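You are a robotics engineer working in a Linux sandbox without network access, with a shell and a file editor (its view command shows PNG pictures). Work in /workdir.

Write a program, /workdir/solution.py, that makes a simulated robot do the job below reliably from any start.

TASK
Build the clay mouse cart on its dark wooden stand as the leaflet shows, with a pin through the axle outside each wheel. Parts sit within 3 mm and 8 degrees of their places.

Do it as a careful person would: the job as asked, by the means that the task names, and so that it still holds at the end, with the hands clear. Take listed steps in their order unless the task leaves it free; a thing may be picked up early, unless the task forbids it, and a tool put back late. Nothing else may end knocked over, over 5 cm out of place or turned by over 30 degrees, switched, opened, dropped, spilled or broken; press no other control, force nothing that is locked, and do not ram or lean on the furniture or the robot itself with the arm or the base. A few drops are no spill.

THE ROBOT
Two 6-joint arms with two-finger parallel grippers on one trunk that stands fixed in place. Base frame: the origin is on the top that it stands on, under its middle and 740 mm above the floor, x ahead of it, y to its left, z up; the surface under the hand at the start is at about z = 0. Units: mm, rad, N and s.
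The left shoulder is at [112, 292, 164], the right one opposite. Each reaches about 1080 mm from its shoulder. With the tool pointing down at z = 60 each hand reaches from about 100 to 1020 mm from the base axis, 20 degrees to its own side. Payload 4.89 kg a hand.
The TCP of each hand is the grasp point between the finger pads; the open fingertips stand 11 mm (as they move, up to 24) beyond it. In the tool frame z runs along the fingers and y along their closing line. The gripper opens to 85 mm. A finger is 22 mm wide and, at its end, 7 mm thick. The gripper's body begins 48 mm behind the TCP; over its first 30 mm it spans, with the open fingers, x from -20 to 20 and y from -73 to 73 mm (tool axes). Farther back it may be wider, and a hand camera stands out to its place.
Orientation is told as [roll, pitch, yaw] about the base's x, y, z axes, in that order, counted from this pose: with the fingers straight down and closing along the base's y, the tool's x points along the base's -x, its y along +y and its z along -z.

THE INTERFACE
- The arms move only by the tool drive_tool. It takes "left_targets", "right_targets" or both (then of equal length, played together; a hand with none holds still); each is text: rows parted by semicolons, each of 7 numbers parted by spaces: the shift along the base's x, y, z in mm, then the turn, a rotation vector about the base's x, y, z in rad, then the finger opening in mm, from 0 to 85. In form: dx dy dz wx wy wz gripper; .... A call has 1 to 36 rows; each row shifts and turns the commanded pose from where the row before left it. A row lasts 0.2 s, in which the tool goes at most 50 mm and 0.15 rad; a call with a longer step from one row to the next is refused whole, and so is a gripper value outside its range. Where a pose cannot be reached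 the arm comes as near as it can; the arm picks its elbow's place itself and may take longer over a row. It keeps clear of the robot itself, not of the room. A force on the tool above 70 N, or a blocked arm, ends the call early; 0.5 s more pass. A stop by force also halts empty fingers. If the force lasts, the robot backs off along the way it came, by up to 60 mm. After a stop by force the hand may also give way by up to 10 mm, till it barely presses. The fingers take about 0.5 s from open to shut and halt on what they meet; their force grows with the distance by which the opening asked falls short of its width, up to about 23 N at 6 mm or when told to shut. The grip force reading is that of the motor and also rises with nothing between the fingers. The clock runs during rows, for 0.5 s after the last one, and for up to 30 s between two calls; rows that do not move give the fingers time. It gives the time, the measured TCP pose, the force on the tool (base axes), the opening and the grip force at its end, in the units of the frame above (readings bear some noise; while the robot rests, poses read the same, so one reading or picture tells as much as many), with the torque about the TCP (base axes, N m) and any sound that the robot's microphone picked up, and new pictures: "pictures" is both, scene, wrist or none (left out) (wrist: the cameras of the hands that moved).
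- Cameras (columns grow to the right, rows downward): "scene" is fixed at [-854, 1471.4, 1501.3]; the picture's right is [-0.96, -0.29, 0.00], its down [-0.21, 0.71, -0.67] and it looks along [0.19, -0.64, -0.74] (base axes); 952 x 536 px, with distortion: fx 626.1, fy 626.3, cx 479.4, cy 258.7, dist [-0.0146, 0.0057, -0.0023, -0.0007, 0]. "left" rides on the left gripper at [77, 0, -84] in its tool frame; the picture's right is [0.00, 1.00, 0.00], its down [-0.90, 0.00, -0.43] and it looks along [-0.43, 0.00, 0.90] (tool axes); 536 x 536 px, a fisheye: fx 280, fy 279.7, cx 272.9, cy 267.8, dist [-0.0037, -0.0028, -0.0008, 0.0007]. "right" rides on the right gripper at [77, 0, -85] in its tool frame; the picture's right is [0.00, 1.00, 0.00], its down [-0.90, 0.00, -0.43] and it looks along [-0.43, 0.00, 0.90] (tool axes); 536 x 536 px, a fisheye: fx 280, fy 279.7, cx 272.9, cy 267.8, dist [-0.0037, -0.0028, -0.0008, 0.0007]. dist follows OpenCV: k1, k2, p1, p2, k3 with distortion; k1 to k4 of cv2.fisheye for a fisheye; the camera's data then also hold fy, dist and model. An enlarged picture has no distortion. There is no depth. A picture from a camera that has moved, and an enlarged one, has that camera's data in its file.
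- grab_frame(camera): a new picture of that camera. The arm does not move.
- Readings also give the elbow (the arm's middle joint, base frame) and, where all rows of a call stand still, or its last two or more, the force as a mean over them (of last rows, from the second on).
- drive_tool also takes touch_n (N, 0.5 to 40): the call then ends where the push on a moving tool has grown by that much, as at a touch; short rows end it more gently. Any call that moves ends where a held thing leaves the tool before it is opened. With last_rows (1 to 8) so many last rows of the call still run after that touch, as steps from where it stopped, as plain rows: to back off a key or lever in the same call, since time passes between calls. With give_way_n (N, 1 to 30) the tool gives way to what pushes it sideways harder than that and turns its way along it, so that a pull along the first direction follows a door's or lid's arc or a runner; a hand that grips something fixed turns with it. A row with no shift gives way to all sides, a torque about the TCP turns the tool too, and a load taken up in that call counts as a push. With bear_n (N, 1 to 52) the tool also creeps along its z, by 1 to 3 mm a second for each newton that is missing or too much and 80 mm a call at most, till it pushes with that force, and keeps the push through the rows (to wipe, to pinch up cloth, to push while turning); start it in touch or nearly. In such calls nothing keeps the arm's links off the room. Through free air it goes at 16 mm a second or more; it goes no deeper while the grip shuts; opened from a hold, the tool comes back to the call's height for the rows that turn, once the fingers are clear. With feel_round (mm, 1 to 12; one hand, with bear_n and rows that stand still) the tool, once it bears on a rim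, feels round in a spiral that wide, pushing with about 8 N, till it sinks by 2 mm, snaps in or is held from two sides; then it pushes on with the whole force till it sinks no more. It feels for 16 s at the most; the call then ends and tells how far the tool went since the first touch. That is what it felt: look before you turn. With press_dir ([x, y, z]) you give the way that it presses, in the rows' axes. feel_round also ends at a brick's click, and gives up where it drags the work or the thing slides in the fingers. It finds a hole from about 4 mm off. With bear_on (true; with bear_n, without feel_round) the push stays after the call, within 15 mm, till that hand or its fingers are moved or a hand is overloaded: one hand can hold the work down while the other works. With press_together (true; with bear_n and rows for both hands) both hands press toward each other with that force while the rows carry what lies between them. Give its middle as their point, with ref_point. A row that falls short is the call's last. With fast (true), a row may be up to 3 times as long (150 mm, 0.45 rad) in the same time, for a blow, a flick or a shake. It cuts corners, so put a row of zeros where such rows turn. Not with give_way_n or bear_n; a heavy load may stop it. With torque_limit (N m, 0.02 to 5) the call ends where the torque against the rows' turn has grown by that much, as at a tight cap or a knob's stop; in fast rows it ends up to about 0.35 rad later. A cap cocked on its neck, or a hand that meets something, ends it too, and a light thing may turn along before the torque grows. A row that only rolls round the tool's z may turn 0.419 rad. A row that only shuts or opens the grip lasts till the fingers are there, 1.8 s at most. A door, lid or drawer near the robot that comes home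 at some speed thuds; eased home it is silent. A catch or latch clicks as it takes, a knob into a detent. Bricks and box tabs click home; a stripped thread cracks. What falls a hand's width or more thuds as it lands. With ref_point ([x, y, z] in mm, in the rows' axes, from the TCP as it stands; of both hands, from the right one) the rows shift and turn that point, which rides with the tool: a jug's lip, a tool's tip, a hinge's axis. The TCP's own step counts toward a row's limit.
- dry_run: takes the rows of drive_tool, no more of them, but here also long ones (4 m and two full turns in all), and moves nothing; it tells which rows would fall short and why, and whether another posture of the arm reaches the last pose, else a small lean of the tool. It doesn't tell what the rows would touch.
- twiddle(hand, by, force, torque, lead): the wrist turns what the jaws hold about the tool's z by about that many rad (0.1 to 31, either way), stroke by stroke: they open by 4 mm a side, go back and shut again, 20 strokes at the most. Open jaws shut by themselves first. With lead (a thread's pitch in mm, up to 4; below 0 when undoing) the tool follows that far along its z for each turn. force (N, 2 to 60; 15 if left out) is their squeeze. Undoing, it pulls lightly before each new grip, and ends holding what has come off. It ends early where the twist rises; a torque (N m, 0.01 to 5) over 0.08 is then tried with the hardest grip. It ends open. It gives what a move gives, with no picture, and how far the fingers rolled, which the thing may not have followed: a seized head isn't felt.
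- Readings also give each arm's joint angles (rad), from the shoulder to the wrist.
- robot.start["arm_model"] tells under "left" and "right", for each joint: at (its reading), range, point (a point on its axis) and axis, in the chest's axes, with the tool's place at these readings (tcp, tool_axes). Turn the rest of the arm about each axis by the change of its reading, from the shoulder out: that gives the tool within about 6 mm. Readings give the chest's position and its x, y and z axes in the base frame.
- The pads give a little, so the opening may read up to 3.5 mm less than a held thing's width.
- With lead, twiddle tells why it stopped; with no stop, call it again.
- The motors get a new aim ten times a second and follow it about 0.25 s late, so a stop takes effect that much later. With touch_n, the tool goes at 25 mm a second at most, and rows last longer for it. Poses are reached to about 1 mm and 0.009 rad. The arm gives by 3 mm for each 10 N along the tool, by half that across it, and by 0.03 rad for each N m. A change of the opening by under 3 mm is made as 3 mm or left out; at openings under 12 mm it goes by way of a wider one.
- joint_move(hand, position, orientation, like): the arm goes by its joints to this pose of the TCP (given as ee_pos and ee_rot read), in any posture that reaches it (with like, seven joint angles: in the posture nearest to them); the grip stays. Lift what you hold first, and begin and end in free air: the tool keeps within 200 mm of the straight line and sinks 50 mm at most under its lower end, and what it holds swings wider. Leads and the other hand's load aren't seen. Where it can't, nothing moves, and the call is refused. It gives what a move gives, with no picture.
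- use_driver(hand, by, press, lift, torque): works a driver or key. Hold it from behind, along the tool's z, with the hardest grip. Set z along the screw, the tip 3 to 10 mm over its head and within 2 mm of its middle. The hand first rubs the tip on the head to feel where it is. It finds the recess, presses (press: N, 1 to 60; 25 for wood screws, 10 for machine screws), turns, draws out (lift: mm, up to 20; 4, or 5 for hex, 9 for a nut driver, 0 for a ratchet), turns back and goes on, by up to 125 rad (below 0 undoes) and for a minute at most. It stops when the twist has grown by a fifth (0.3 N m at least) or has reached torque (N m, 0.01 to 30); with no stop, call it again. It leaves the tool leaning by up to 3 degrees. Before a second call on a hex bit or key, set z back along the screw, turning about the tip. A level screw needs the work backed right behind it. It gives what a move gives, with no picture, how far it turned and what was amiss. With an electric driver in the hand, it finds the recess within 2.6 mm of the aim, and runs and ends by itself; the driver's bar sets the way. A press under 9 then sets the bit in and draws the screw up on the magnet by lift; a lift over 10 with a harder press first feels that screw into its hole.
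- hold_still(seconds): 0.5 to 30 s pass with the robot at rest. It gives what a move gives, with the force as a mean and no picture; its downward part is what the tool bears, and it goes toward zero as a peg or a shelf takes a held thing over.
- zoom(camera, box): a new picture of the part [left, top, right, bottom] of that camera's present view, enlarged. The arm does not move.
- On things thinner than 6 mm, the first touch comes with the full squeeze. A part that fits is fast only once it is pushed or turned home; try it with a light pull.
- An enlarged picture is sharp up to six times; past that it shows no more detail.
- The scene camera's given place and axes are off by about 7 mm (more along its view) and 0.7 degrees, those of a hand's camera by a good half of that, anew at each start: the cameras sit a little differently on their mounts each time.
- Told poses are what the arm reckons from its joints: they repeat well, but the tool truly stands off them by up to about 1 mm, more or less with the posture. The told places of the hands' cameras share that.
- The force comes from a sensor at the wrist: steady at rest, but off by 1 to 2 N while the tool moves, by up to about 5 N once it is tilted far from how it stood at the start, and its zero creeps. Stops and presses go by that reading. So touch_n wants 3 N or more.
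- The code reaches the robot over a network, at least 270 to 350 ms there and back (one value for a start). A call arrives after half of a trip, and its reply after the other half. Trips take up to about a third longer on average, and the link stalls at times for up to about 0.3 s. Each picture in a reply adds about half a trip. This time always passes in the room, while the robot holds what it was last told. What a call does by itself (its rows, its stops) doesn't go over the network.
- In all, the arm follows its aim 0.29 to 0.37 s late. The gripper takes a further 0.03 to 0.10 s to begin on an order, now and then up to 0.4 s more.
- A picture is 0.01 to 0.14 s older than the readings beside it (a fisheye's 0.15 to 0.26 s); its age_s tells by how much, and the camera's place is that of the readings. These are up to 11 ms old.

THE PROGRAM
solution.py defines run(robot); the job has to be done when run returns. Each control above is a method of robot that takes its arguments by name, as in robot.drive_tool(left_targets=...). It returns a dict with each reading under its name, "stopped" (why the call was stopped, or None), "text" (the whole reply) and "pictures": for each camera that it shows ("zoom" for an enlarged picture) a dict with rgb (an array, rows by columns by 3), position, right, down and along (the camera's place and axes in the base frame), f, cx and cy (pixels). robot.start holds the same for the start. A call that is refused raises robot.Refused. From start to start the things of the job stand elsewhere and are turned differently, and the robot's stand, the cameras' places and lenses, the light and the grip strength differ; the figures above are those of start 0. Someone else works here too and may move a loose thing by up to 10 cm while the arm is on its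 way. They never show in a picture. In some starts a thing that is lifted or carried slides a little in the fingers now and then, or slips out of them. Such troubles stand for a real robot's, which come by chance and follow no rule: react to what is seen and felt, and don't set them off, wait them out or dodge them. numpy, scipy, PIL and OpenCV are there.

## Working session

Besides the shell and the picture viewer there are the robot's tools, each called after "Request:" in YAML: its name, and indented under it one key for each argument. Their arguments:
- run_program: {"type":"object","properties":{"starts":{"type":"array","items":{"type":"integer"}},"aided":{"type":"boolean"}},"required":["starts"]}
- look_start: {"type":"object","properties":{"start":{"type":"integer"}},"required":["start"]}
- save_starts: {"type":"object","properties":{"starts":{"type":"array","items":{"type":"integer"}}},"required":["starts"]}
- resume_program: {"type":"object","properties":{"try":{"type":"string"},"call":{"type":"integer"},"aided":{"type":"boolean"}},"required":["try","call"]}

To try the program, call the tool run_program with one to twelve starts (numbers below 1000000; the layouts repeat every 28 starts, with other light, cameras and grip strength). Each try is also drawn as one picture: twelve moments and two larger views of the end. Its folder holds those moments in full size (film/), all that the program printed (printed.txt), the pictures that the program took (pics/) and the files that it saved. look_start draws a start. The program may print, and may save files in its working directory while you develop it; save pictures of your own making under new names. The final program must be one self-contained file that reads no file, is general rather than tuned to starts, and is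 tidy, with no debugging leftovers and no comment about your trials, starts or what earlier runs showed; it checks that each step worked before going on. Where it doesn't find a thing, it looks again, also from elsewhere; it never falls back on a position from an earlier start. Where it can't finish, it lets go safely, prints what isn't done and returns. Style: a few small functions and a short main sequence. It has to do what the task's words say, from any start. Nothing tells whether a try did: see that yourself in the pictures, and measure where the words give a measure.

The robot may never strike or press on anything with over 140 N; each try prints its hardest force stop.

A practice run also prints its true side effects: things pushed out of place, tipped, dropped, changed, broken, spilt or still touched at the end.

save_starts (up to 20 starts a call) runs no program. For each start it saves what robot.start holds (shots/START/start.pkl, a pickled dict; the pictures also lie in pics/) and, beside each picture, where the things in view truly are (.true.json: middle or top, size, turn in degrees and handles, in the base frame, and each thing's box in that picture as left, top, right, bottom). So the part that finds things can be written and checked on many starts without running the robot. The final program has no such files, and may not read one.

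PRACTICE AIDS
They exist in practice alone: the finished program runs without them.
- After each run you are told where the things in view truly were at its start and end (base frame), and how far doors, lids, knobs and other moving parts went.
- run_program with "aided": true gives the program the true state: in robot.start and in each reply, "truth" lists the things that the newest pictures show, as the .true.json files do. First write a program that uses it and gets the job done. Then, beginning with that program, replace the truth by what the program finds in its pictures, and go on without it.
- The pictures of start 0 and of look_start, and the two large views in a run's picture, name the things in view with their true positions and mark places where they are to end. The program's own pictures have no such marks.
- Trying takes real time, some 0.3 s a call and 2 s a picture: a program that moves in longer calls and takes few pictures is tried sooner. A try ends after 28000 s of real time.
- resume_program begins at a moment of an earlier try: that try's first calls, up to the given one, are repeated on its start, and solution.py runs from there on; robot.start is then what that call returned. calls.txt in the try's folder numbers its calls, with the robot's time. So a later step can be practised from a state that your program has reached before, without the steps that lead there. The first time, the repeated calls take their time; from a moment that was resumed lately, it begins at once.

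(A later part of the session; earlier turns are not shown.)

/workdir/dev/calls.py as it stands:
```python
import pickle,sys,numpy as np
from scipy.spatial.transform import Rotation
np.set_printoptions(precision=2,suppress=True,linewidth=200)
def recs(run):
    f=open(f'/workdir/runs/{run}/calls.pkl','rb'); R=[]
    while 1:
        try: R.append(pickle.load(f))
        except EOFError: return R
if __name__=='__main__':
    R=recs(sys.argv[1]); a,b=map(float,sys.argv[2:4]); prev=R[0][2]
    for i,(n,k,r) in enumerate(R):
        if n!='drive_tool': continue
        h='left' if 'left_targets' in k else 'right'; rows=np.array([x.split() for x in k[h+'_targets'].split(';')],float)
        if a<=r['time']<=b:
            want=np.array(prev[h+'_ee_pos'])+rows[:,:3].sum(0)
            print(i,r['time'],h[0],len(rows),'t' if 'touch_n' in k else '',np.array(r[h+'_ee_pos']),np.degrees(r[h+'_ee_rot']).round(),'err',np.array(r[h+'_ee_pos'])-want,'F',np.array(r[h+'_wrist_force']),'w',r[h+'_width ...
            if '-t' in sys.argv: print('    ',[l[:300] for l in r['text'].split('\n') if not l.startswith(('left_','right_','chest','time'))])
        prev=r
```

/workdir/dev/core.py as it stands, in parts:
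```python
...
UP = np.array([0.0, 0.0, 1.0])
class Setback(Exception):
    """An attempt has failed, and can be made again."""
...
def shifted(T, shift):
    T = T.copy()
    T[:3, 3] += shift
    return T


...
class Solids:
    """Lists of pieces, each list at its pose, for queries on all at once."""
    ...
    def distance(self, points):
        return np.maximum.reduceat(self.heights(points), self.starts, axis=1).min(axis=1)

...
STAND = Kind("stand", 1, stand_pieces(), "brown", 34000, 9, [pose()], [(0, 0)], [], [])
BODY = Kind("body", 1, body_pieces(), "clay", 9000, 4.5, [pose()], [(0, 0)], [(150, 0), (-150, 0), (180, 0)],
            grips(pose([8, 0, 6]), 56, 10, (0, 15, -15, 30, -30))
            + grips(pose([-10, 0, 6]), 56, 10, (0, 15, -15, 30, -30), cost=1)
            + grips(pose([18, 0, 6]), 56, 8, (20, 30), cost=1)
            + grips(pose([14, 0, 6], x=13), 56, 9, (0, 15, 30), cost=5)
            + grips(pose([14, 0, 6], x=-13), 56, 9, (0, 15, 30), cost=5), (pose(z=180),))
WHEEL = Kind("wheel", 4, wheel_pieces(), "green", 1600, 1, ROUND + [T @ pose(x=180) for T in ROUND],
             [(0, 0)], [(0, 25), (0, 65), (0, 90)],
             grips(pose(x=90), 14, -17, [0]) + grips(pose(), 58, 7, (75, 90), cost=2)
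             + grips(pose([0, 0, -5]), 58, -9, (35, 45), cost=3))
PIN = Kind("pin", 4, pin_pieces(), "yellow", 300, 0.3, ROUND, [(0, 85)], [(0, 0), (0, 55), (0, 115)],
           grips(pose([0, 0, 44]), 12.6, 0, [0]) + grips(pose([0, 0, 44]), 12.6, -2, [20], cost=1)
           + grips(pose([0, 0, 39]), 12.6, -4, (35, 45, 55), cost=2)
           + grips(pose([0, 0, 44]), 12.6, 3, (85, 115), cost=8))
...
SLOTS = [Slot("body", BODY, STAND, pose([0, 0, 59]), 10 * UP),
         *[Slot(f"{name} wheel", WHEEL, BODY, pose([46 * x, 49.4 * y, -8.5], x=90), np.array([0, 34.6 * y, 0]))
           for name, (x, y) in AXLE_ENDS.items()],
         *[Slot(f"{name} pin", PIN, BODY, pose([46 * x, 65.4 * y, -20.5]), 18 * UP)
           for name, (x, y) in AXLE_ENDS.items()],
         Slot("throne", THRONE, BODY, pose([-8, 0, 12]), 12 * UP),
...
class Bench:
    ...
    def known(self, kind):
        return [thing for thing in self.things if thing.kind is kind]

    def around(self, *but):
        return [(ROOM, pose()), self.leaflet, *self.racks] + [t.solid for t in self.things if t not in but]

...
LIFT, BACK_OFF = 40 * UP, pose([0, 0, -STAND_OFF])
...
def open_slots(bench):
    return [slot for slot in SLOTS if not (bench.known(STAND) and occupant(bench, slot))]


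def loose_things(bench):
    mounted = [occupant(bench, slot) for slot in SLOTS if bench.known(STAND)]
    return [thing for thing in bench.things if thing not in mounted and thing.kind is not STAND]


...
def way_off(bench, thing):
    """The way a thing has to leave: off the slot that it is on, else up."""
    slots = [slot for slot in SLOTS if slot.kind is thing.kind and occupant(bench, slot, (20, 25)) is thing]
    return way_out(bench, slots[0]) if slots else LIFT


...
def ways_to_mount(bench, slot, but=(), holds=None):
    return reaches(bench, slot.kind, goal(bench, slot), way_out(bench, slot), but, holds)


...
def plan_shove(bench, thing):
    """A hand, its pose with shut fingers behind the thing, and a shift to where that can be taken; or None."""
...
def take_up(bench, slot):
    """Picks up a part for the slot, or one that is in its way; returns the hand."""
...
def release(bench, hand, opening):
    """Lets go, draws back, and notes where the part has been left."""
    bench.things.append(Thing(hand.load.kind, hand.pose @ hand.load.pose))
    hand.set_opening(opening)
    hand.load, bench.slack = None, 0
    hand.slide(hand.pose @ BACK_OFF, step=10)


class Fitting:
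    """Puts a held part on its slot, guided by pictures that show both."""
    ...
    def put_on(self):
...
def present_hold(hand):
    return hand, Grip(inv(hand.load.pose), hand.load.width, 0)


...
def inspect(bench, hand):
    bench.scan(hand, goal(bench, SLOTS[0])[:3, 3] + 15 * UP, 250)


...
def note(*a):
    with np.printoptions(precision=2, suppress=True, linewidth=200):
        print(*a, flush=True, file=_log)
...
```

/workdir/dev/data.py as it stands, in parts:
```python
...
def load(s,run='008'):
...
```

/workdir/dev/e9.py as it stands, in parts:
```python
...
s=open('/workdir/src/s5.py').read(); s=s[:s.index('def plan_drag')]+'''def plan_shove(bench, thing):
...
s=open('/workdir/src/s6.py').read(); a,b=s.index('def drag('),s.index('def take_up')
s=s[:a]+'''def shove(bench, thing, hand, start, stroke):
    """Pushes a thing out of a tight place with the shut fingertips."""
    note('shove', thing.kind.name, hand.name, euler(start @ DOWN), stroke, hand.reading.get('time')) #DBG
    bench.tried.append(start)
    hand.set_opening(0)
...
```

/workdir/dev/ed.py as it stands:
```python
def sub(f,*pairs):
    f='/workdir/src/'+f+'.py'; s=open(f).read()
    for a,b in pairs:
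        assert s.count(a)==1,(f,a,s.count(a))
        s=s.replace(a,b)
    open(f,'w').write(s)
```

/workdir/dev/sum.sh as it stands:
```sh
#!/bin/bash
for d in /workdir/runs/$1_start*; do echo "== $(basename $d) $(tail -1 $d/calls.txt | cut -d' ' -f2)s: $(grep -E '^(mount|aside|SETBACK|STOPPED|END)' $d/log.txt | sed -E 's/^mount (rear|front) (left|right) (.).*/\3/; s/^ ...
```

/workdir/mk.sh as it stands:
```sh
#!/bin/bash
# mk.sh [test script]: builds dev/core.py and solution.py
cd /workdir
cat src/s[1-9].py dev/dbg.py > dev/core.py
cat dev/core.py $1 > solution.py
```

```bash
cd /workdir; awk '/^mount parasol/,0' runs/017_start102/log.txt | cut -c1-140 | head -70; echo; grep -B14 -A3 SETBACK runs/017_start106/log.txt | cut -c1-160
```

```text
mount parasol [ 380.1  189.   131.4    1.5  -68.9 -100.9] 20 3.5 909.9
  load [-0.5 -0.   0.  -0.1 -0.4 -0. ] 0.97 7.7
  load [-0.2 -0.   0.1 -0.1 -2.9  0. ] 0.96 7.7
  track body [ 316.9  168.7   60.7    0.1    0.5 -174.2] by [-0.83  1.31  0.09] 0.78
  miss [71.04  1.83] [0.8 3.6 2.5] None
  load [-0.4 -0.   0.  -0.  -0.2 -0. ] 0.96 7.7
  load [-0.2 -0.1 -0.2 -0.1 -1.8  0. ] 0.95 7.7
  track body [ 317.1  168.3   60.7   -0.     0.4 -174.2] by [-0.68  0.98  0.08] 0.89
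  miss [24.28  0.53] [0.9 4.4 2.4] None
  load [-0.4 -0.1  0.  -0.1 -0.3  0. ] 0.98 7.7
  load [-0.2 -0.1 -0.2 -0.1 -1.9  0.1] 0.98 7.7
  track body [ 317.   168.5   60.7   -0.     0.4 -174.2] by [-0.73  1.18  0.04] 0.84
  miss [24.1   0.96] [0.6 4.8 2.9] None
  load [-0.5 -0.   0.  -0.  -0.1 -0. ] 0.98 7.7
  load [-0.3 -0.  -0.3 -0.  -1.3  0. ] 0.97 7.7
  track body [ 317.2  168.4   60.7   -0.     0.3 -174.2] by [-0.56  1.07  0.04] 0.91
  miss [23.97  0.88] [0.9 4.7 2.4] None
  load [-0.5 -0.  -0.  -0.  -0.3 -0. ] 0.98 7.7
  load [-0.2 -0.  -0.3 -0.1 -1.7  0. ] 0.97 7.7
  track body [ 317.1  168.1   60.7   -0.     0.4 -174.2] by [-0.6   0.75  0.12] 0.84
  miss [24.28  0.66] [1.3 4.6 3. ] None
  load [-0.4 -0.   0.  -0.  -0.1 -0. ] 0.96 7.7
  load [-0.2 -0.1 -0.3 -0.  -1.3  0. ] 0.95 7.7
  track body [ 317.1  168.5   60.7   -0.     0.3 -174.2] by [-0.68  1.18  0.05] 0.87
  miss [24.29  0.36] [0.7 4.4 2.6] None
  load [-0.6 -0.1  0.  -0.1 -0.3  0. ] 0.95 7.7
  load [-1.1 -0.1  0.1 -0.1 -0.2  0.1] 0.91 7.7
  track body [ 317.   168.7   60.6    0.     0.2 -174.1] by [-0.71  1.38 -0.04] 0.88
  miss [16.28  1.65] [1.2 2.5 4.8] None
  load [-1.1 -0.2 -0.1 -0.2 -0.4  0.3] 0.98 7.7
  load [-0.7 -0.2  0.1 -0.2 -2.3  0.5] 0.98 7.7
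  track body [ 316.9  169.1   60.7   -0.1    0.3 -173.1] by [-0.8   1.76  0.05] 0.77
  miss [1.02 2.28] [1.  4.2 4.1] None
  load [-0.3 -0.  -0.  -0.  -0.3 -0.1] 0.95 7.7
  load [-0.  -0.  -0.4 -0.1 -2.2 -0. ] 0.98 7.7
  track body [ 316.9  167.7   60.7   -0.     0.3 -173.5] by [-0.88  0.32  0.08] 0.83
  miss [23.62  3.54] [0.8 4.8 1.8] None
  load [-0.3 -0.1 -0.  -0.  -0.4 -0.1] 0.96 7.7
  load [-0.1 -0.1 -0.3 -0.1 -2.   0. ] 0.97 7.7
  track body [ 317.   167.9   60.5   -0.     0.1 -173.6] by [-0.76  0.61 -0.13] 0.81
  miss [24.13  0.24] [0.6 3.7 2.4] None
  load [-0.8 -0.1 -0.  -0.1 -0.5  0.1] 0.95 7.7
  load [-0.8 -0.2 -0.2 -0.2 -0.4  0.2] 0.89 7.7
  track body [ 317.2  168.5   60.7    0.     0.2 -173.1] by [-0.58  1.14  0.04] 0.87
  miss [15.3   1.88] [0.6 4.2 3. ] None
  load [-0.9 -0.2 -0.1 -0.1 -0.3  0.3] 0.98 7.7
  load [-0.7 -0.2  0.2 -0.2 -2.2  0.5] 0.98 7.7
  track body [ 317.   168.7   60.8   -0.2    0.3 -173.1] by [-0.76  1.39  0.17] 0.82
  miss [0.84 2.01] [1.2 3.2 4.2] None
  load [-0.3 -0.  -0.   0.  -0.2 -0.1] 0.97 7.7
  load [ 0.  -0.1 -0.6 -0.1 -1.8 -0. ] 0.98 7.7
  track body [ 316.6  167.5   60.6   -0.1    0.1 -173.7] by [-1.13  0.15 -0.01] 0.73
  miss [23.23  5.11] [1.5 4.1 2.4] None
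  load [-0.4 -0.1 -0.  -0.  -0.3 -0. ] 0.96 7.7
  load [-0.1 -0.1 -0.4 -0.1 -1.8  0.1] 0.97 7.7
  track body [ 317.2  167.9   60.6   -0.1    0.3 -173.5] by [-0.59  0.54  0.02] 0.88
  miss [24.66  0.26] [1.  3.6 1.8] None
  load [-0.4 -0.1 -0.  -0.  -0.3 -0. ] 0.97 7.7
  load [-0.1 -0.1 -0.4 -0.1 -1.8  0. ] 0.97 7.7
  track body [ 317.2  167.8   60.6   -0.     0.2 -173.6] by [-0.58  0.44 -0.02] 0.78
  miss [24.4   1.48] [0.9 4.2 2. ] None
  load [-0.3 -0.1 -0.  -0.  -0.3 -0. ] 0.96 7.7
  load [-0.  -0.1 -0.5 -0.1 -1.8  0. ] 0.96 7.7
  track body [ 317.1  167.7   60.6   -0.     0.2 -173.5] by [-0.6   0.37  0.01] 0.84
  miss [23.75  1.05] [1.  4.7 2.5] None
  load [-0.8 -0.1 -0.1 -0.  -0.4 -0. ] 0.92 7.7
  load [-0.9 -0.2 -0.5 -0.1  0.4  0. ] 0.89 7.7
  track body [ 317.3  168.4   60.7    0.     0.2 -172.9] by [-0.42  1.08  0.07] 0.83
  miss [16.57  1.32] [1.  2.9 4.9] None
  load [-1.  -0.2 -0.1 -0.1 -0.4  0.2] 0.92 7.7

  track throne [ 471.3 -155.8   12.2   -1.1    0.5   -9.2] by [-0.02  0.02 -0.03] 0.89
  width 7.9 [-0.7 -0.7  0.2]
  weight [-0.5  0.9 -0.7]
  weight [ 0.1  0.6 -0.7]
  load [-0.1 -0.2  0.1  0.3  0.3 -0.1] 0.89 7.9
  load [-1.1 -0.1  1.6 -0.3  1.3 -0.4] 0.94 7.9
mount throne [398.3 167.3 128.6   0.2  -0.7  89.2] 28 4.4 791.4
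  load [-0.1 -0.3  0.1  0.2  0.5 -0.2] 0.87 7.9
  load [-1.4 -0.2  1.4 -0.4  2.1 -0.6] 0.97 7.9
  track body [369.5 168.6  61.3   0.1   0.1 179.4] by [ 0.01 -0.4   0.95] 0.87
  miss [63.94  1.65] [-0.4 -0.6 -1.2] None
  load [-0.2 -0.1  0.1  0.4  0.9 -0.4] 0.99 7.9
  load [-0.4 -0.1  0.4  0.2  0.9 -0.4] 0.98 7.9
  track body [369.1 168.7  60.5   0.    0.1 179.5] by [-0.4  -0.26  0.16] 0.48
SETBACK the body has moved [0, ('None', 805.4), ('None', 757.2)]
  track stand [ 369.7  169.2    1.    -0.1    0.1 -179.9] by [-0.15 -0.16  0.08] 0.95
    rival body 0.85 0.65
  track body [369.4 168.8  60.4  -0.    0.1 179.4] by [ 0.3   0.11 -0.1 ] 0.85
```

```bash
cd /workdir; awk '/^mount parasol/,0' runs/017_start102/log.txt | tail -n +70 | grep -vE "^  load|rival" | cut -c1-130 | head -90; python dev/calls.py 017_start102 960 1000 | head -40
```

```text
  track body [ 316.7  167.7   60.9   -0.     0.3 -173.6] by [-1.02  0.33  0.32] 0.6
  miss [0.8  1.01] [2.  4.1 3.4] STOP
  track stand [ 317.7  167.4    1.9    0.2    0.2 -173.4] by [-0.09  0.11  0.07] 0.91
  track body [ 318.   167.7   60.7    0.     0.1 -171.9] by [ 1.32 -0.02 -0.22] 0.74
  track wheel [ 370.6  124.9   51.7  -91.9   75.2 -173.9] by [2.57 2.34 0.07] 0.83
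  track wheel [279.2 113.5  51.7 107.7  84.9  26. ] by [ 2.83 -1.4   0.16] 0.87
  track wheel [ 357.1  221.6   50.7 -156.    86.4  -58.4] by [-1.7   1.95 -0.31] 0.82
  track wheel [ 265.6  210.    51.2  -90.3   57.2 -172.1] by [-1.63 -2.03  0.36] 0.82
  track pin [367.2 108.8  41.3   1.6   2.4  25.2] by [-3.36  2.26  0.4 ] 0.7
  track pin [282.2  96.   40.4  -3.9  -0.2  95.1] by [ 3.63 -0.88  0.63] 0.83
  track pin [355.2 236.2  41.6   2.    4.8 177.8] by [-3.57  0.67  0.44] 0.81
  track pin [262.2 225.4  40.3  -2.7   4.6 -12.4] by [-3.2  -0.96  0.2 ] 0.76
  track throne [ 326.7  168.7   73.4    0.9    1.3 -171.7] by [0.42 0.68 0.04] 0.9
  track parasol [ 377.6  175.9   73.7    0.    -0.2 -113.1] by [ 0.76  0.75 -1.35] 0.87
  track stand [ 318.   167.8    1.6   -0.    -0.1 -173.4] by [ 0.34  0.34 -0.32] 0.97
  track wheel [ 370.7  124.8   51.   -91.    75.6 -172.9] by [ 0.15 -0.03 -0.74] 0.79
  track wheel [ 356.7  222.8   50.6 -110.8   89.2  -11.1] by [-0.4   1.19 -0.17] 0.67
  track pin [373.7 109.1  40.6  -1.6  -3.6  24.2] by [ 6.49  0.31 -0.72] 0.8
  track pin [282.6  97.8  40.1  -4.9  -1.   93.8] by [ 0.49  1.76 -0.26] 0.75
  track throne [ 326.4  169.    73.1    0.     1.2 -171.4] by [-0.29  0.27 -0.22] 0.92
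  track stand [ 318.4  167.2    1.9    0.1   -0.  -173.4] by [ 0.32 -0.57  0.28] 0.83
  track body [ 318.3  167.2   61.2    0.1    0.3 -172.2] by [ 0.3  -0.49  0.48] 0.72
  track wheel [ 371.2  124.8   51.   -95.    76.3 -176.5] by [ 0.43 -0.01  0.04] 0.75
  track wheel [279.7 113.7  51.6 127.4  86.2  46.6] by [ 0.49  0.16 -0.09] 0.74
  track wheel [357.  222.   51.5 -78.8  87.6  20.6] by [ 0.29 -0.78  0.93] 0.81
  track wheel [ 265.9  209.    51.6  -88.4   57.7 -170.1] by [ 0.27 -0.93  0.38] 0.81
  track pin [370.6 110.2  40.1   1.6  -1.   23.4] by [-3.14  1.06 -0.43] 0.82
  track pin [283.8  96.6  41.2  -6.1  -0.8  93.4] by [ 1.11 -1.12  1.1 ] 0.9
  track pin [356.8 238.8  40.8  -0.8   6.2 178.8] by [ 1.63  2.66 -0.84] 0.85
  track pin [263.  225.4  41.2  -2.    4.1 -14.1] by [ 0.78 -0.01  0.94] 0.84
  track throne [ 327.   169.1   72.6   -0.4    0.6 -171.4] by [ 0.63  0.14 -0.49] 0.67
  track stand [ 317.5  167.5    1.1   -0.1   -0.1 -173.4] by [-0.84  0.29 -0.77] 0.92
  track body [ 318.   167.8   59.9    0.2   -0.2 -171.9] by [-0.35  0.64 -1.34] 0.72
  track wheel [ 370.5  125.6   50.3 -104.3   76.   174.1] by [-0.7   0.76 -0.67] 0.83
  track wheel [278.9 113.3  50.3 114.9  86.4  32.8] by [-0.76 -0.4  -1.27] 0.81
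  track wheel [ 356.6  222.3   50.1 -102.2   84.7   -4.1] by [-0.45  0.32 -1.4 ] 0.81
  track wheel [ 265.4  210.    50.3  -88.8   57.1 -170.4] by [-0.49  0.99 -1.29] 0.8
  track pin [373.9 108.9  40.6  -1.6  -4.   24.4] by [ 3.3  -1.32  0.43] 0.92
  track pin [281.2  97.8  40.4  -3.3  -1.4  95.2] by [-2.54  1.16 -0.8 ] 0.77
  track pin [354.9 235.2  41.1   3.4   4.9 178.5] by [-1.91 -3.66  0.37] 0.79
  track pin [261.9 227.3  39.9  -0.8   5.4 -15.3] by [-1.05  1.89 -1.35] 0.75
  track throne [ 326.3  168.9   72.8    0.3    1.1 -171.2] by [-0.71 -0.18  0.13] 0.89
  track parasol [ 378.3  176.4   73.     0.6    0.3 -111.2] by [ 0.72  0.52 -0.67] 0.8
  track wheel [ 371.1  124.9   51.7  -90.    77.7 -172. ] by [ 0.68 -0.73  1.32] 0.79
  track pin [374.2 107.8  41.5  -2.5  -3.1  24.1] by [ 0.38 -1.03  0.96] 0.9
  track wheel [ 356.1  222.2   52.4 -108.6   85.6  -11.2] by [-0.5  -0.11  2.24] 0.8
  track wheel [ 265.3  209.6   52.3  -90.3   56.6 -171.7] by [-0.07 -0.41  2.01] 0.7
  track pin [354.  239.1  41.2  -1.    3.2 178.2] by [-0.88  3.94  0.01] 0.9
  track pin [261.4 226.1  40.1  -1.7   5.8 -16.1] by [-0.55 -1.21  0.22] 0.77
SETBACK no pin is in sight [0, ('None', 1164.6), ('None', 1153.0)]
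END []
497 962.6 l 11 t [378.8 188.9 132.4] [  1. -69. -99.] err [ 0.06 -0.22  0.3 ] F [1.2 3.2 4.2] w 7.7  
499 966.1 l 9  [378.3 188.8 155.5] [  1. -69. -99.] err [-0.44 -0.07 -0.36] F [1.2 4.4 1.8] w 7.7  
500 968.2 l 6 t [379.4 193.4 155.3] [ -1. -69. -98.] err [ 0.56  0.44 -0.68] F [1.5 4.1 2.4] w 7.7  
503 971.8 l 6 t [379.  190.  156.7] [   1.  -69. -100.] err [-0.06 -0.03  0.45] F [1.  3.6 1.8] w 7.7  
506 975.3 l 6 t [379.1 191.  156.4] [ -0. -69. -98.] err [-0.04  0.23 -0.02] F [0.9 4.2 2. ] w 7.7  
509 978.9 l 6 t [379.  190.  155.7] [  1. -69. -99.] err [-0.27 -0.63 -0.67] F [1.  4.7 2.5] w 7.7  
512 982.5 l 7 t [378.9 189.4 148.2] [  1. -69. -99.] err [-0.12 -0.61  0.95] F [1.  2.9 4.9] w 7.7  
515 987.5 l 12 t [378.8 189.9 132.6] [  1. -69. -99.] err [-0.14  0.48  0.57] F [2.  4.1 3.4] w 7.7 stopped in row 12 
517 989.7 l 1  [378.8 189.9 132.6] [  1. -69. -99.] err [0. 0. 0.] F [1.9 4.4 2.6] w 20.3  
518 991.8 l 6  [384.8 231.7 148.6] [  1. -69. -99.] err [ 0.07  0.25 -0.23] F [1.2 4.2 1.2] w 20.3  
519 998.1 l 26  [305.8 124.1 232.8] [ 6. -2.  1.] err [-0.12  0.2   0.33] F [ 0.9 -0.4  1. ] w 20.3  
520 999.6 l 1  [306.  124.1 232.9] [ 6. -2.  1.] err [0.2 0.  0.1] F [ 1.4 -0.5  1.1] w 85.0  
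```

```bash
cd /workdir; ls runs/017_start85; cat runs/017_start85/printed.txt | head; for s in 85 101 102 106 89 93 97 99 111 107 110 86; do echo "$s: $(grep -E '^seen (body|throne|parasol)' runs/017_start$s/log.txt | awk '$NF>0.62' | sed -E 's/^seen (.)[a-z]* \[ */\1[/; s/\.[0-9] */ /g; s/\.  */ /g; s/\] .*/]/' | tr '\n' ' ')"; done; grep -B6 -A12 STOPPED runs/017_start85/log.txt | cut -c1-150 | grep -v track
```

```text
calls.pkl
calls.txt
dumps.pkl
film
film.png
log.txt
pics
printed.txt
solution.py
85: p[336 -56 34 ] t[202 -154 36 ] b[276 495 46 ] p[351 -227 23 ] 
101: p[387 -53 56 ] t[278 -121 36 ] b[322 438 46 ] 
102: p[353 -57 55 ] t[313 -94 36 ] b[337 483 47 ] 
106: p[299 -37 56 ] p[299 -37 56 ] p[299 -37 56 ] p[299 -37 56 ] t[472 -155 36 ] p[299 -37 57 ] b[421 494 47 ] 
89: p[489 -80 55 ] t[297 -118 37 ] b[322 492 47 ] 
93: t[292 -125 37 ] p[452 -79 27 ] b[295 436 47 ] 
97: p[507 -77 39 ] t[202 -97 34 ] b[310 504 45 ] 
99: p[427 -91 26 ] p[427 -91 26 ] p[427 -90 27 ] b[390 494 46 ] t[161 -92 35 ] 
111: t[293 -108 36 ] p[469 -156 41 ] b[273 398 47 ] p[466 -166 35 ] 
107: t[302 -98 35 ] p[330 -155 56 ] b[311 418 46 ] p[487 -274 24 ] 
110: t[275 -108 37 ] p[302 -51 57 ] b[226 462 47 ] 
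86: t[217 -55 37 ] t[217 -53 37 ] p[525 -112 45 ] b[320 452 47 ] 
plan parasol [ 402.6 -239.6    1.7  -37.5   64.1  134.5] 40 30 4.1
pick parasol left [ 285.6 -229.7   60.5   -1.5   24.7  173.9] 14 34 914.6
  width 13.9 [-0.6  2.1  0.5]
  weight [-0.1 -0.2 -0.3]
STOPPED stopped in row 9 (left hand): the held thing left the tool; the commanded pose is now the measured one 969.6
  weight [ 0.3 -0.3 -0.1]
SETBACK the parasol did not come free [1, ('None', 937.3), ('stopped in row 9 (left hand): the held thing left the tool; ', 969.6)]
seen parasol [ 351.8 -227.9   23.4] 70 0.86
plan parasol [ 409.4 -235.8    1.2  -22.7   67.7  147.9] 42 30 4.2
pick parasol left [ 293.7 -214.7   59.5   21.2   21.8 -171.9] 14 34 984.3
  width 13.9 [-1.5  2.1 -0.2]
  weight [-0.1  0.3 -0.2]
  weight [-0.2  0.3 -0.2]
  load [ 0.1  0.3  0.1  0.3  0.  -0.4] 0.93 13.9
```

```bash
cd /workdir; python - <<'E'
import sys; sys.path.insert(0,'dev')
from ed import sub
sub('s6',("""        parts = [thing for thing in loose_things(bench) if thing.kind is slot.kind]
""","""        if slot not in open_slots(bench):
            raise Setback(f"the {slot.name} was in place after all")
        parts = [thing for thing in loose_things(bench) if thing.kind is slot.kind]
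"""),
("if bench.slack and (plan := plan_shove(bench, part)):","if bench.slack and way_off(bench, part) is LIFT and (plan := plan_shove(bench, part)):"),
("return left < 2.5 and aside < 2","return left < 2.5 and aside < 3"))
E
cat > dev/t_move.py <<'E'


_rng = np.random.default_rng(int(1e3 * np.random.rand())); _done = set()
def _shift():
    a = _rng.uniform(0, 6.28); return _rng.uniform(8, 95) * np.array([np.cos(a), np.sin(a), 0])
_fetch, _Fitting = fetch, Fitting
def fetch(bench, slot):
    part = _fetch(bench, slot)
    if part.kind not in _done and part.kind not in (WHEEL, PIN):
        _done.add(part.kind); s = Solids(bench.around(part))
        for _ in range(50):
            d = _shift()
            if s.distance(part.points + d + 3 * UP).min() > 1:
                part.pose = shifted(part.pose, d); note('SETBACK belief', part.kind.name, d.round(), ' []'); break
    return part
_advance = advance
def advance(bench, slot):
    if slot is SLOTS[0] and 'stand' not in _done and BODY in _done and not any(h.load for h in bench.hands):
        _done.add('stand'); d = _shift() * [0.6, 0.25, 0]; st = bench.known(STAND)[0]
        hand = take_up(bench, slot); st.pose = shifted(st.pose, d); note('SETBACK belief stand', d.round(), ' []')
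        hand.load.tries += 1; hold = present_hold(hand); put = ways_to_mount(bench, slot, holds=[hold]).get(hold)
        if not put: return
        Fitting(bench, hand, slot, put.pose).put_on(); release(bench, hand, put.opening); inspect(bench, hand)
    else: _advance(bench, slot)
E
./mk.sh dev/t_move.py; python -c "import solution"
```

```text
(no output)
```

Request:
run_program:
  starts: [112,115,116,119]

```text
start 112: the program ran to its end; ended at 1100 s after 489 calls; force stops 0; side effects: none; picture: runs/018_start112/film.png
truly, at the start (base frame, mm): wooden cart stand middle [346.0, 103.0, 35.0], turned -85.0 degrees; cart body middle [472.0, 445.0, 45.0], turned -107.0 degrees; green wheel middle [369.0, 259.0, 41.0], turned 175.0 degrees; yellow pin middle [462.0, 300.0, 42.0], turned -95.0 degrees; green wheel middle [409.0, -45.0, 41.0], turned -180.0 degrees; yellow pin middle [498.0, -40.0, 42.0], turned -90.0 degrees; green wheel middle [264.0, 269.0, 41.0], turned 175.0 degrees; yellow pin middle [456.0, 245.0, 42.0], turned -95.0 degrees; green wheel middle [304.0, -45.0, 41.0], turned -180.0 degrees; yellow pin middle [498.0, -95.0, 42.0], turned -90.0 degrees; red throne middle [293.0, -101.0, 38.0], turned 144.0 degrees; orange parasol middle [460.0, -343.0, 46.0], turned -89.0 degrees; leaflet middle [660.0, 117.0, 133.0], turned -92.0 degrees; cloth middle [376.0, 702.0, 26.0], its own corners [[373.0, 703.0, 1.0], [333.0, 795.0, 10.0], [325.0, 652.0, 16.0], [321.0, 599.0, 1.0]], 20% lying open; steel finger bowl middle [688.0, 770.0, 20.0], turned 90.0 degrees; parasol board middle [388.0, -115.0, 17.0], turned -90.0 degrees
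truly, at the end (base frame, mm): wooden cart stand middle [346.0, 103.0, 35.0], turned -85.0 degrees; cart body middle [359.0, 105.0, 80.0], turned 96.0 degrees; green wheel middle [386.0, 157.0, 52.0], turned 6.0 degrees; yellow pin middle [385.0, 174.0, 69.0], turned -39.0 degrees; green wheel middle [397.0, 58.0, 52.0], turned 6.0 degrees; yellow pin middle [307.0, 33.0, 69.0], turned 86.0 degrees; green wheel middle [294.0, 148.0, 52.0], turned -174.0 degrees; yellow pin middle [293.0, 163.0, 69.0], turned -69.0 degrees; green wheel middle [305.0, 49.0, 52.0], turned -173.0 degrees; yellow pin middle [398.0, 43.0, 69.0], turned 138.0 degrees; red throne middle [338.0, 103.0, 100.0], turned 96.0 degrees; orange parasol middle [341.0, -306.0, 24.0], turned -66.0 degrees; parasol board middle [388.0, -115.0, 17.0], turned -90.0 degrees; leaflet middle [565.0, -644.0, 513.0], turned -180.0 degrees
Not done: parasol. Last setback: there is no way for the left hand.

start 115: the program ran to its end; ended at 1482 s after 724 calls; force stops 0; side effects: none; picture: runs/018_start115/film.png
truly, at the start (base frame, mm): wooden cart stand middle [368.0, 108.0, 35.0], turned -84.0 degrees; cart body middle [355.0, 442.0, 48.0], turned -172.0 degrees; green wheel middle [396.0, 258.0, 41.0], turned -180.0 degrees; yellow pin middle [485.0, 308.0, 42.0], turned -90.0 degrees; green wheel middle [412.0, -49.0, 41.0], turned 176.0 degrees; yellow pin middle [500.0, -49.0, 42.0], turned -94.0 degrees; green wheel middle [291.0, 258.0, 41.0], turned -180.0 degrees; yellow pin middle [485.0, 253.0, 42.0], turned -90.0 degrees; green wheel middle [307.0, -42.0, 41.0], turned 176.0 degrees; yellow pin middle [497.0, -104.0, 42.0], turned -94.0 degrees; red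 throne middle [515.0, -182.0, 38.0], turned -37.0 degrees; orange parasol middle [305.0, -301.0, 46.0], turned 179.0 degrees; cart body board middle [375.0, 368.0, 16.0], turned -90.0 degrees; leaflet middle [662.0, 150.0, 133.0], turned -87.0 degrees; parasol board middle [386.0, -117.0, 17.0], turned -94.0 degrees; cloth middle [376.0, 702.0, 26.0], its own corners [[373.0, 703.0, 1.0], [333.0, 795.0, 10.0], [325.0, 652.0, 16.0], [321.0, 599.0, 1.0]], 20% lying open
truly, at the end (base frame, mm): wooden cart stand middle [368.0, 108.0, 35.0], turned -83.0 degrees; cart body middle [355.0, 107.0, 80.0], turned -84.0 degrees; green wheel middle [408.0, 163.0, 52.0], turned -174.0 degrees; yellow pin middle [314.0, 169.0, 69.0], turned 162.0 degrees; green wheel middle [419.0, 63.0, 52.0], turned -174.0 degrees; yellow pin middle [419.0, 48.0, 69.0], turned -11.0 degrees; green wheel middle [317.0, 151.0, 52.0], turned -174.0 degrees; yellow pin middle [408.0, 179.0, 69.0], turned -44.0 degrees; green wheel middle [327.0, 57.0, 52.0], turned 6.0 degrees; yellow pin middle [328.0, 39.0, 69.0], turned 90.0 degrees; red throne middle [376.0, 109.0, 100.0], turned -84.0 degrees; orange parasol middle [426.0, 117.0, 137.0], turned -158.0 degrees; cloth middle [376.0, 702.0, 26.0], its own corners [[373.0, 703.0, 1.0], [333.0, 795.0, 10.0], [325.0, 652.0, 16.0], [321.0, 599.0, 1.0]], 20% lying open; parasol board middle [386.0, -117.0, 17.0], turned -94.0 degrees; cart body board middle [375.0, 368.0, 16.0], turned -90.0 degrees; leaflet middle [565.0, -644.0, 513.0], turned -180.0 degrees

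start 116: the program ran to its end; ended at 1008 s after 492 calls; force stops 0; side effects: none; picture: runs/018_start116/film.png
truly, at the start (base frame, mm): wooden cart stand middle [295.0, 160.0, 35.0], turned -90.0 degrees; cart body middle [441.0, 500.0, 48.0], turned -108.0 degrees; green wheel middle [349.0, 311.0, 41.0], turned 176.0 degrees; yellow pin middle [441.0, 354.0, 42.0], turned -94.0 degrees; green wheel middle [359.0, 5.0, 41.0], turned -180.0 degrees; yellow pin middle [448.0, 10.0, 42.0], turned -90.0 degrees; green wheel middle [244.0, 318.0, 41.0], turned 176.0 degrees; yellow pin middle [437.0, 300.0, 42.0], turned -94.0 degrees; green wheel middle [254.0, 5.0, 41.0], turned -180.0 degrees; yellow pin middle [448.0, -45.0, 42.0], turned -90.0 degrees; red throne middle [217.0, -93.0, 38.0], turned 32.0 degrees; orange parasol middle [516.0, -98.0, 46.0], turned -26.0 degrees; leaflet middle [621.0, 150.0, 133.0], turned -94.0 degrees; parasol board middle [338.0, -65.0, 17.0], turned -90.0 degrees; cart body board middle [336.0, 422.0, 16.0], turned -94.0 degrees; cloth middle [326.0, 752.0, 26.0], its own corners [[323.0, 753.0, 1.0], [283.0, 845.0, 10.0], [275.0, 702.0, 16.0], [271.0, 649.0, 1.0]], 20% lying open
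truly, at the end (base frame, mm): wooden cart stand middle [295.0, 160.0, 35.0], turned -90.0 degrees; cart body middle [282.0, 160.0, 80.0], turned -91.0 degrees; green wheel middle [342.0, 209.0, 52.0], turned -1.0 degrees; yellow pin middle [249.0, 227.0, 69.0], turned 56.0 degrees; green wheel middle [340.0, 111.0, 52.0], turned 179.0 degrees; yellow pin middle [341.0, 94.0, 69.0], turned 106.0 degrees; green wheel middle [250.0, 211.0, 52.0], turned -1.0 degrees; yellow pin middle [344.0, 225.0, 69.0], turned -49.0 degrees; green wheel middle [248.0, 112.0, 52.0], turned 179.0 degrees; yellow pin middle [247.0, 96.0, 69.0], turned 147.0 degrees; red throne middle [303.0, 160.0, 100.0], turned -91.0 degrees; orange parasol middle [354.0, 156.0, 137.0], turned 56.0 degrees; cloth middle [326.0, 752.0, 26.0], its own corners [[323.0, 753.0, 1.0], [283.0, 845.0, 10.0], [275.0, 702.0, 16.0], [271.0, 649.0, 1.0]], 20% lying open; leaflet middle [515.0, -594.0, 513.0], turned -180.0 degrees; parasol board middle [338.0, -65.0, 17.0], turned -90.0 degrees; cart body board middle [336.0, 422.0, 16.0], turned -94.0 degrees

start 119: the program ran to its end; ended at 1154 s after 513 calls; force stops 0; side effects: none; picture: runs/018_start119/film.png
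truly, at the start (base frame, mm): wooden cart stand middle [321.0, 155.0, 35.0], turned -91.0 degrees; cart body middle [280.0, 526.0, 48.0], turned -89.0 degrees; green wheel middle [359.0, 315.0, 41.0], turned -180.0 degrees; yellow pin middle [448.0, 365.0, 42.0], turned -90.0 degrees; green wheel middle [359.0, 5.0, 41.0], turned -180.0 degrees; yellow pin middle [448.0, 10.0, 42.0], turned -90.0 degrees; green wheel middle [254.0, 315.0, 41.0], turned -180.0 degrees; yellow pin middle [448.0, 310.0, 42.0], turned -90.0 degrees; green wheel middle [254.0, 5.0, 41.0], turned -180.0 degrees; yellow pin middle [448.0, -45.0, 42.0], turned -90.0 degrees; red throne middle [189.0, -105.0, 37.0], turned 125.0 degrees; orange parasol middle [338.0, -250.0, 46.0], turned -8.0 degrees; parasol board middle [338.0, -65.0, 17.0], turned -90.0 degrees; leaflet middle [615.0, 148.0, 133.0], turned -86.0 degrees; cart body board middle [338.0, 425.0, 16.0], turned -90.0 degrees; cloth middle [326.0, 752.0, 26.0], its own corners [[323.0, 753.0, 1.0], [283.0, 845.0, 10.0], [275.0, 702.0, 16.0], [271.0, 649.0, 1.0]], 20% lying open
truly, at the end (base frame, mm): wooden cart stand middle [321.0, 156.0, 35.0], turned -91.0 degrees; cart body middle [309.0, 156.0, 80.0], turned -92.0 degrees; green wheel middle [370.0, 203.0, 52.0], turned -2.0 degrees; yellow pin middle [279.0, 223.0, 69.0], turned 26.0 degrees; green wheel middle [366.0, 106.0, 52.0], turned 178.0 degrees; yellow pin middle [367.0, 89.0, 69.0], turned 147.0 degrees; green wheel middle [278.0, 208.0, 52.0], turned -2.0 degrees; yellow pin middle [369.0, 220.0, 69.0], turned -54.0 degrees; green wheel middle [274.0, 109.0, 52.0], turned 178.0 degrees; yellow pin middle [272.0, 92.0, 69.0], turned 99.0 degrees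; red throne middle [330.0, 156.0, 100.0], turned -92.0 degrees; orange parasol middle [382.0, 153.0, 137.0], turned 70.0 degrees; cloth middle [326.0, 752.0, 26.0], its own corners [[323.0, 753.0, 1.0], [283.0, 845.0, 10.0], [275.0, 702.0, 16.0], [271.0, 649.0, 1.0]], 20% lying open; leaflet middle [515.0, -594.0, 513.0], turned -180.0 degrees; parasol board middle [338.0, -65.0, 17.0], turned -90.0 degrees; cart body board middle [338.0, 425.0, 16.0], turned -90.0 degrees
```

```bash
cd /workdir; ./mk.sh; dev/sum.sh 018 900; grep -nE "stand|^mount body|SETBACK" runs/018_start112/log.txt | head -30 | cut -c1-140
```

```text
== 018_start112 1099.7s: [belief body [-53.  37.   0.] ] [the body has moved] [belief stand [-11. -15.   0.] ] [the stand has moved] body w w w w p p p p [belief throne [-22.  13.   0.] ] [the throne has moved] thro ASIDET [there is no way for the left hand] [there is no way for the left hand] [there is no way for the left hand] [there is no way for the left hand] [there is no way for the left hand] [there is no way for the left hand] [there is no way for the left hand] [there is no way for the left hand] [there is no way for the left hand] [there is no way for the left hand] [there is no way for the left hand] [there is no way for the left hand] [there is no way for the left hand] [there is no way for the left hand] END ['parasol'] 
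== 018_start115 1482.3s: [belief body [ -4. -26.   0.] ] [the body has moved] [belief stand [  5. -20.   0.] ] [the stand has moved] body w w w w p p [the front left pin would not go on] p [the front left pin would not go on] p [the front left pin would not go on] ASIDEF p p p [belief throne [78. 12.  0.] ] [the throne has moved] thro [belief parasol [ 3. 52.  0.] ] [the parasol has moved] para END [] 
== 018_start116 1007.7s: [belief body [-24.  22.   0.] ] [the body has moved] [belief stand [ 4. -4.  0.] ] w w w w p p p p [belief throne [ 44. -10.   0.] ] [the throne has moved] thro [belief parasol [-26. -17.   0.] ] [the parasol has moved] para END [] 
== 018_start119 1154.1s: [belief body [-32.  57.   0.] ] [the body has moved] [belief stand [14. 11.  0.] ] [the stand has moved] body w w w w p p p p [belief throne [-50. -17.   0.] ] [the throne has moved] thro [belief parasol [  4. -17.   0.] ] [the parasol has moved] para END [] 
4:  track stand [ 345.4  103.1    2.    -0.1    0.1 -174.8] by [-0.27  0.07 -0.03] 0.98
29:  track stand [ 345.1  102.6    2.    -0.1    0.1 -174.7] by [-0.26 -0.47  0.07] 0.97
68:SETBACK belief body [-53.  37.   0.]  []
72:SETBACK the body has moved [0, ('None', 28.8), ('None', 122.0)]
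111:SETBACK belief stand [-11. -15.   0.]  []
114:  track stand [ 334.2   85.9    2.1   -0.     0.1 -174. ] by [ 0.09 -1.26  0.04] 0.09
115:SETBACK the stand has moved [1, ('None', 28.8), ('None', 189.9)]
116:  track stand [ 335.4   82.9    9.7   -1.2    8.7 -174.2] by [ 1.31 -4.31  7.64] 0.2
118:seen stand [346.2 103.5  36. ] 0 0.98
119:mount body [ 353.5  104.6   78.6    0.3   -0.4 -175. ] 76 4.1 195.9
122:  track stand [345.3 103.4   2.   -0.   -0.2   5.3] by [-0.95 -0.05  0.3 ] 0.99
126:  track stand [345.1 103.1   1.8  -0.1  -0.2   5.3] by [-1.22 -0.42  0.07] 1.0
130:  track stand [346.3 103.3   2.   -0.   -0.2   5.2] by [ 0.04 -0.16  0.32] 0.99
134:  track stand [345.1 103.    2.   -0.1  -0.2   5.3] by [-1.17 -0.51  0.29] 0.99
138:  track stand [345.  103.1   2.1  -0.1  -0.2   5.3] by [-1.27 -0.36  0.38] 1.0
142:  track stand [346.3 103.3   1.8  -0.   -0.2   5.2] by [ 0.04 -0.19  0.13] 0.99
146:  track stand [345.1 103.2   2.   -0.   -0.2   5.2] by [-1.19 -0.24  0.29] 0.99
150:  track stand [345.4 103.2   1.8   0.1  -0.2   5.2] by [ 0.34  0.   -0.19] 1.0
188:  track stand [345.5 103.2   1.9   0.1   0.    5.2] by [ 0.1  -0.05  0.09] 0.99
232:  track stand [345.4 103.2   1.9   0.2  -0.1   5.2] by [-0.17  0.   -0.03] 0.98
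281:  track stand [345.4 103.3   1.8   0.1  -0.3   5.2] by [ 0.09  0.08 -0.1 ] 0.97
327:  track stand [345.5 103.1   1.8   0.2   0.1   5.2] by [ 0.05 -0.13  0.04] 0.97
369:  track stand [345.6 103.1   1.7   0.1   0.    5.2] by [ 0.07 -0.01 -0.08] 0.96
411:  track stand [345.5 103.1   1.7   0.1  -0.2   5.2] by [-0.05  0.   -0.05] 0.97
458:  track stand [345.5 103.1   2.    0.1  -0.2   5.2] by [-0.05  0.02  0.3 ] 0.97
505:  track stand [345.4 103.1   1.7   0.1  -0.    5.2] by [-0.   -0.04 -0.29] 0.96
523:SETBACK belief throne [-22.  13.   0.]  []
527:SETBACK the throne has moved [2, ('None', 210.9), ('None', 862.3)]
557:  track stand [345.4 103.2   1.8   0.2  -0.1   5.2] by [-0.1   0.11  0.08] 0.97
589:SETBACK there is no way for the left hand [4, ('None', 987.2), ('None', 1091.9)]
```

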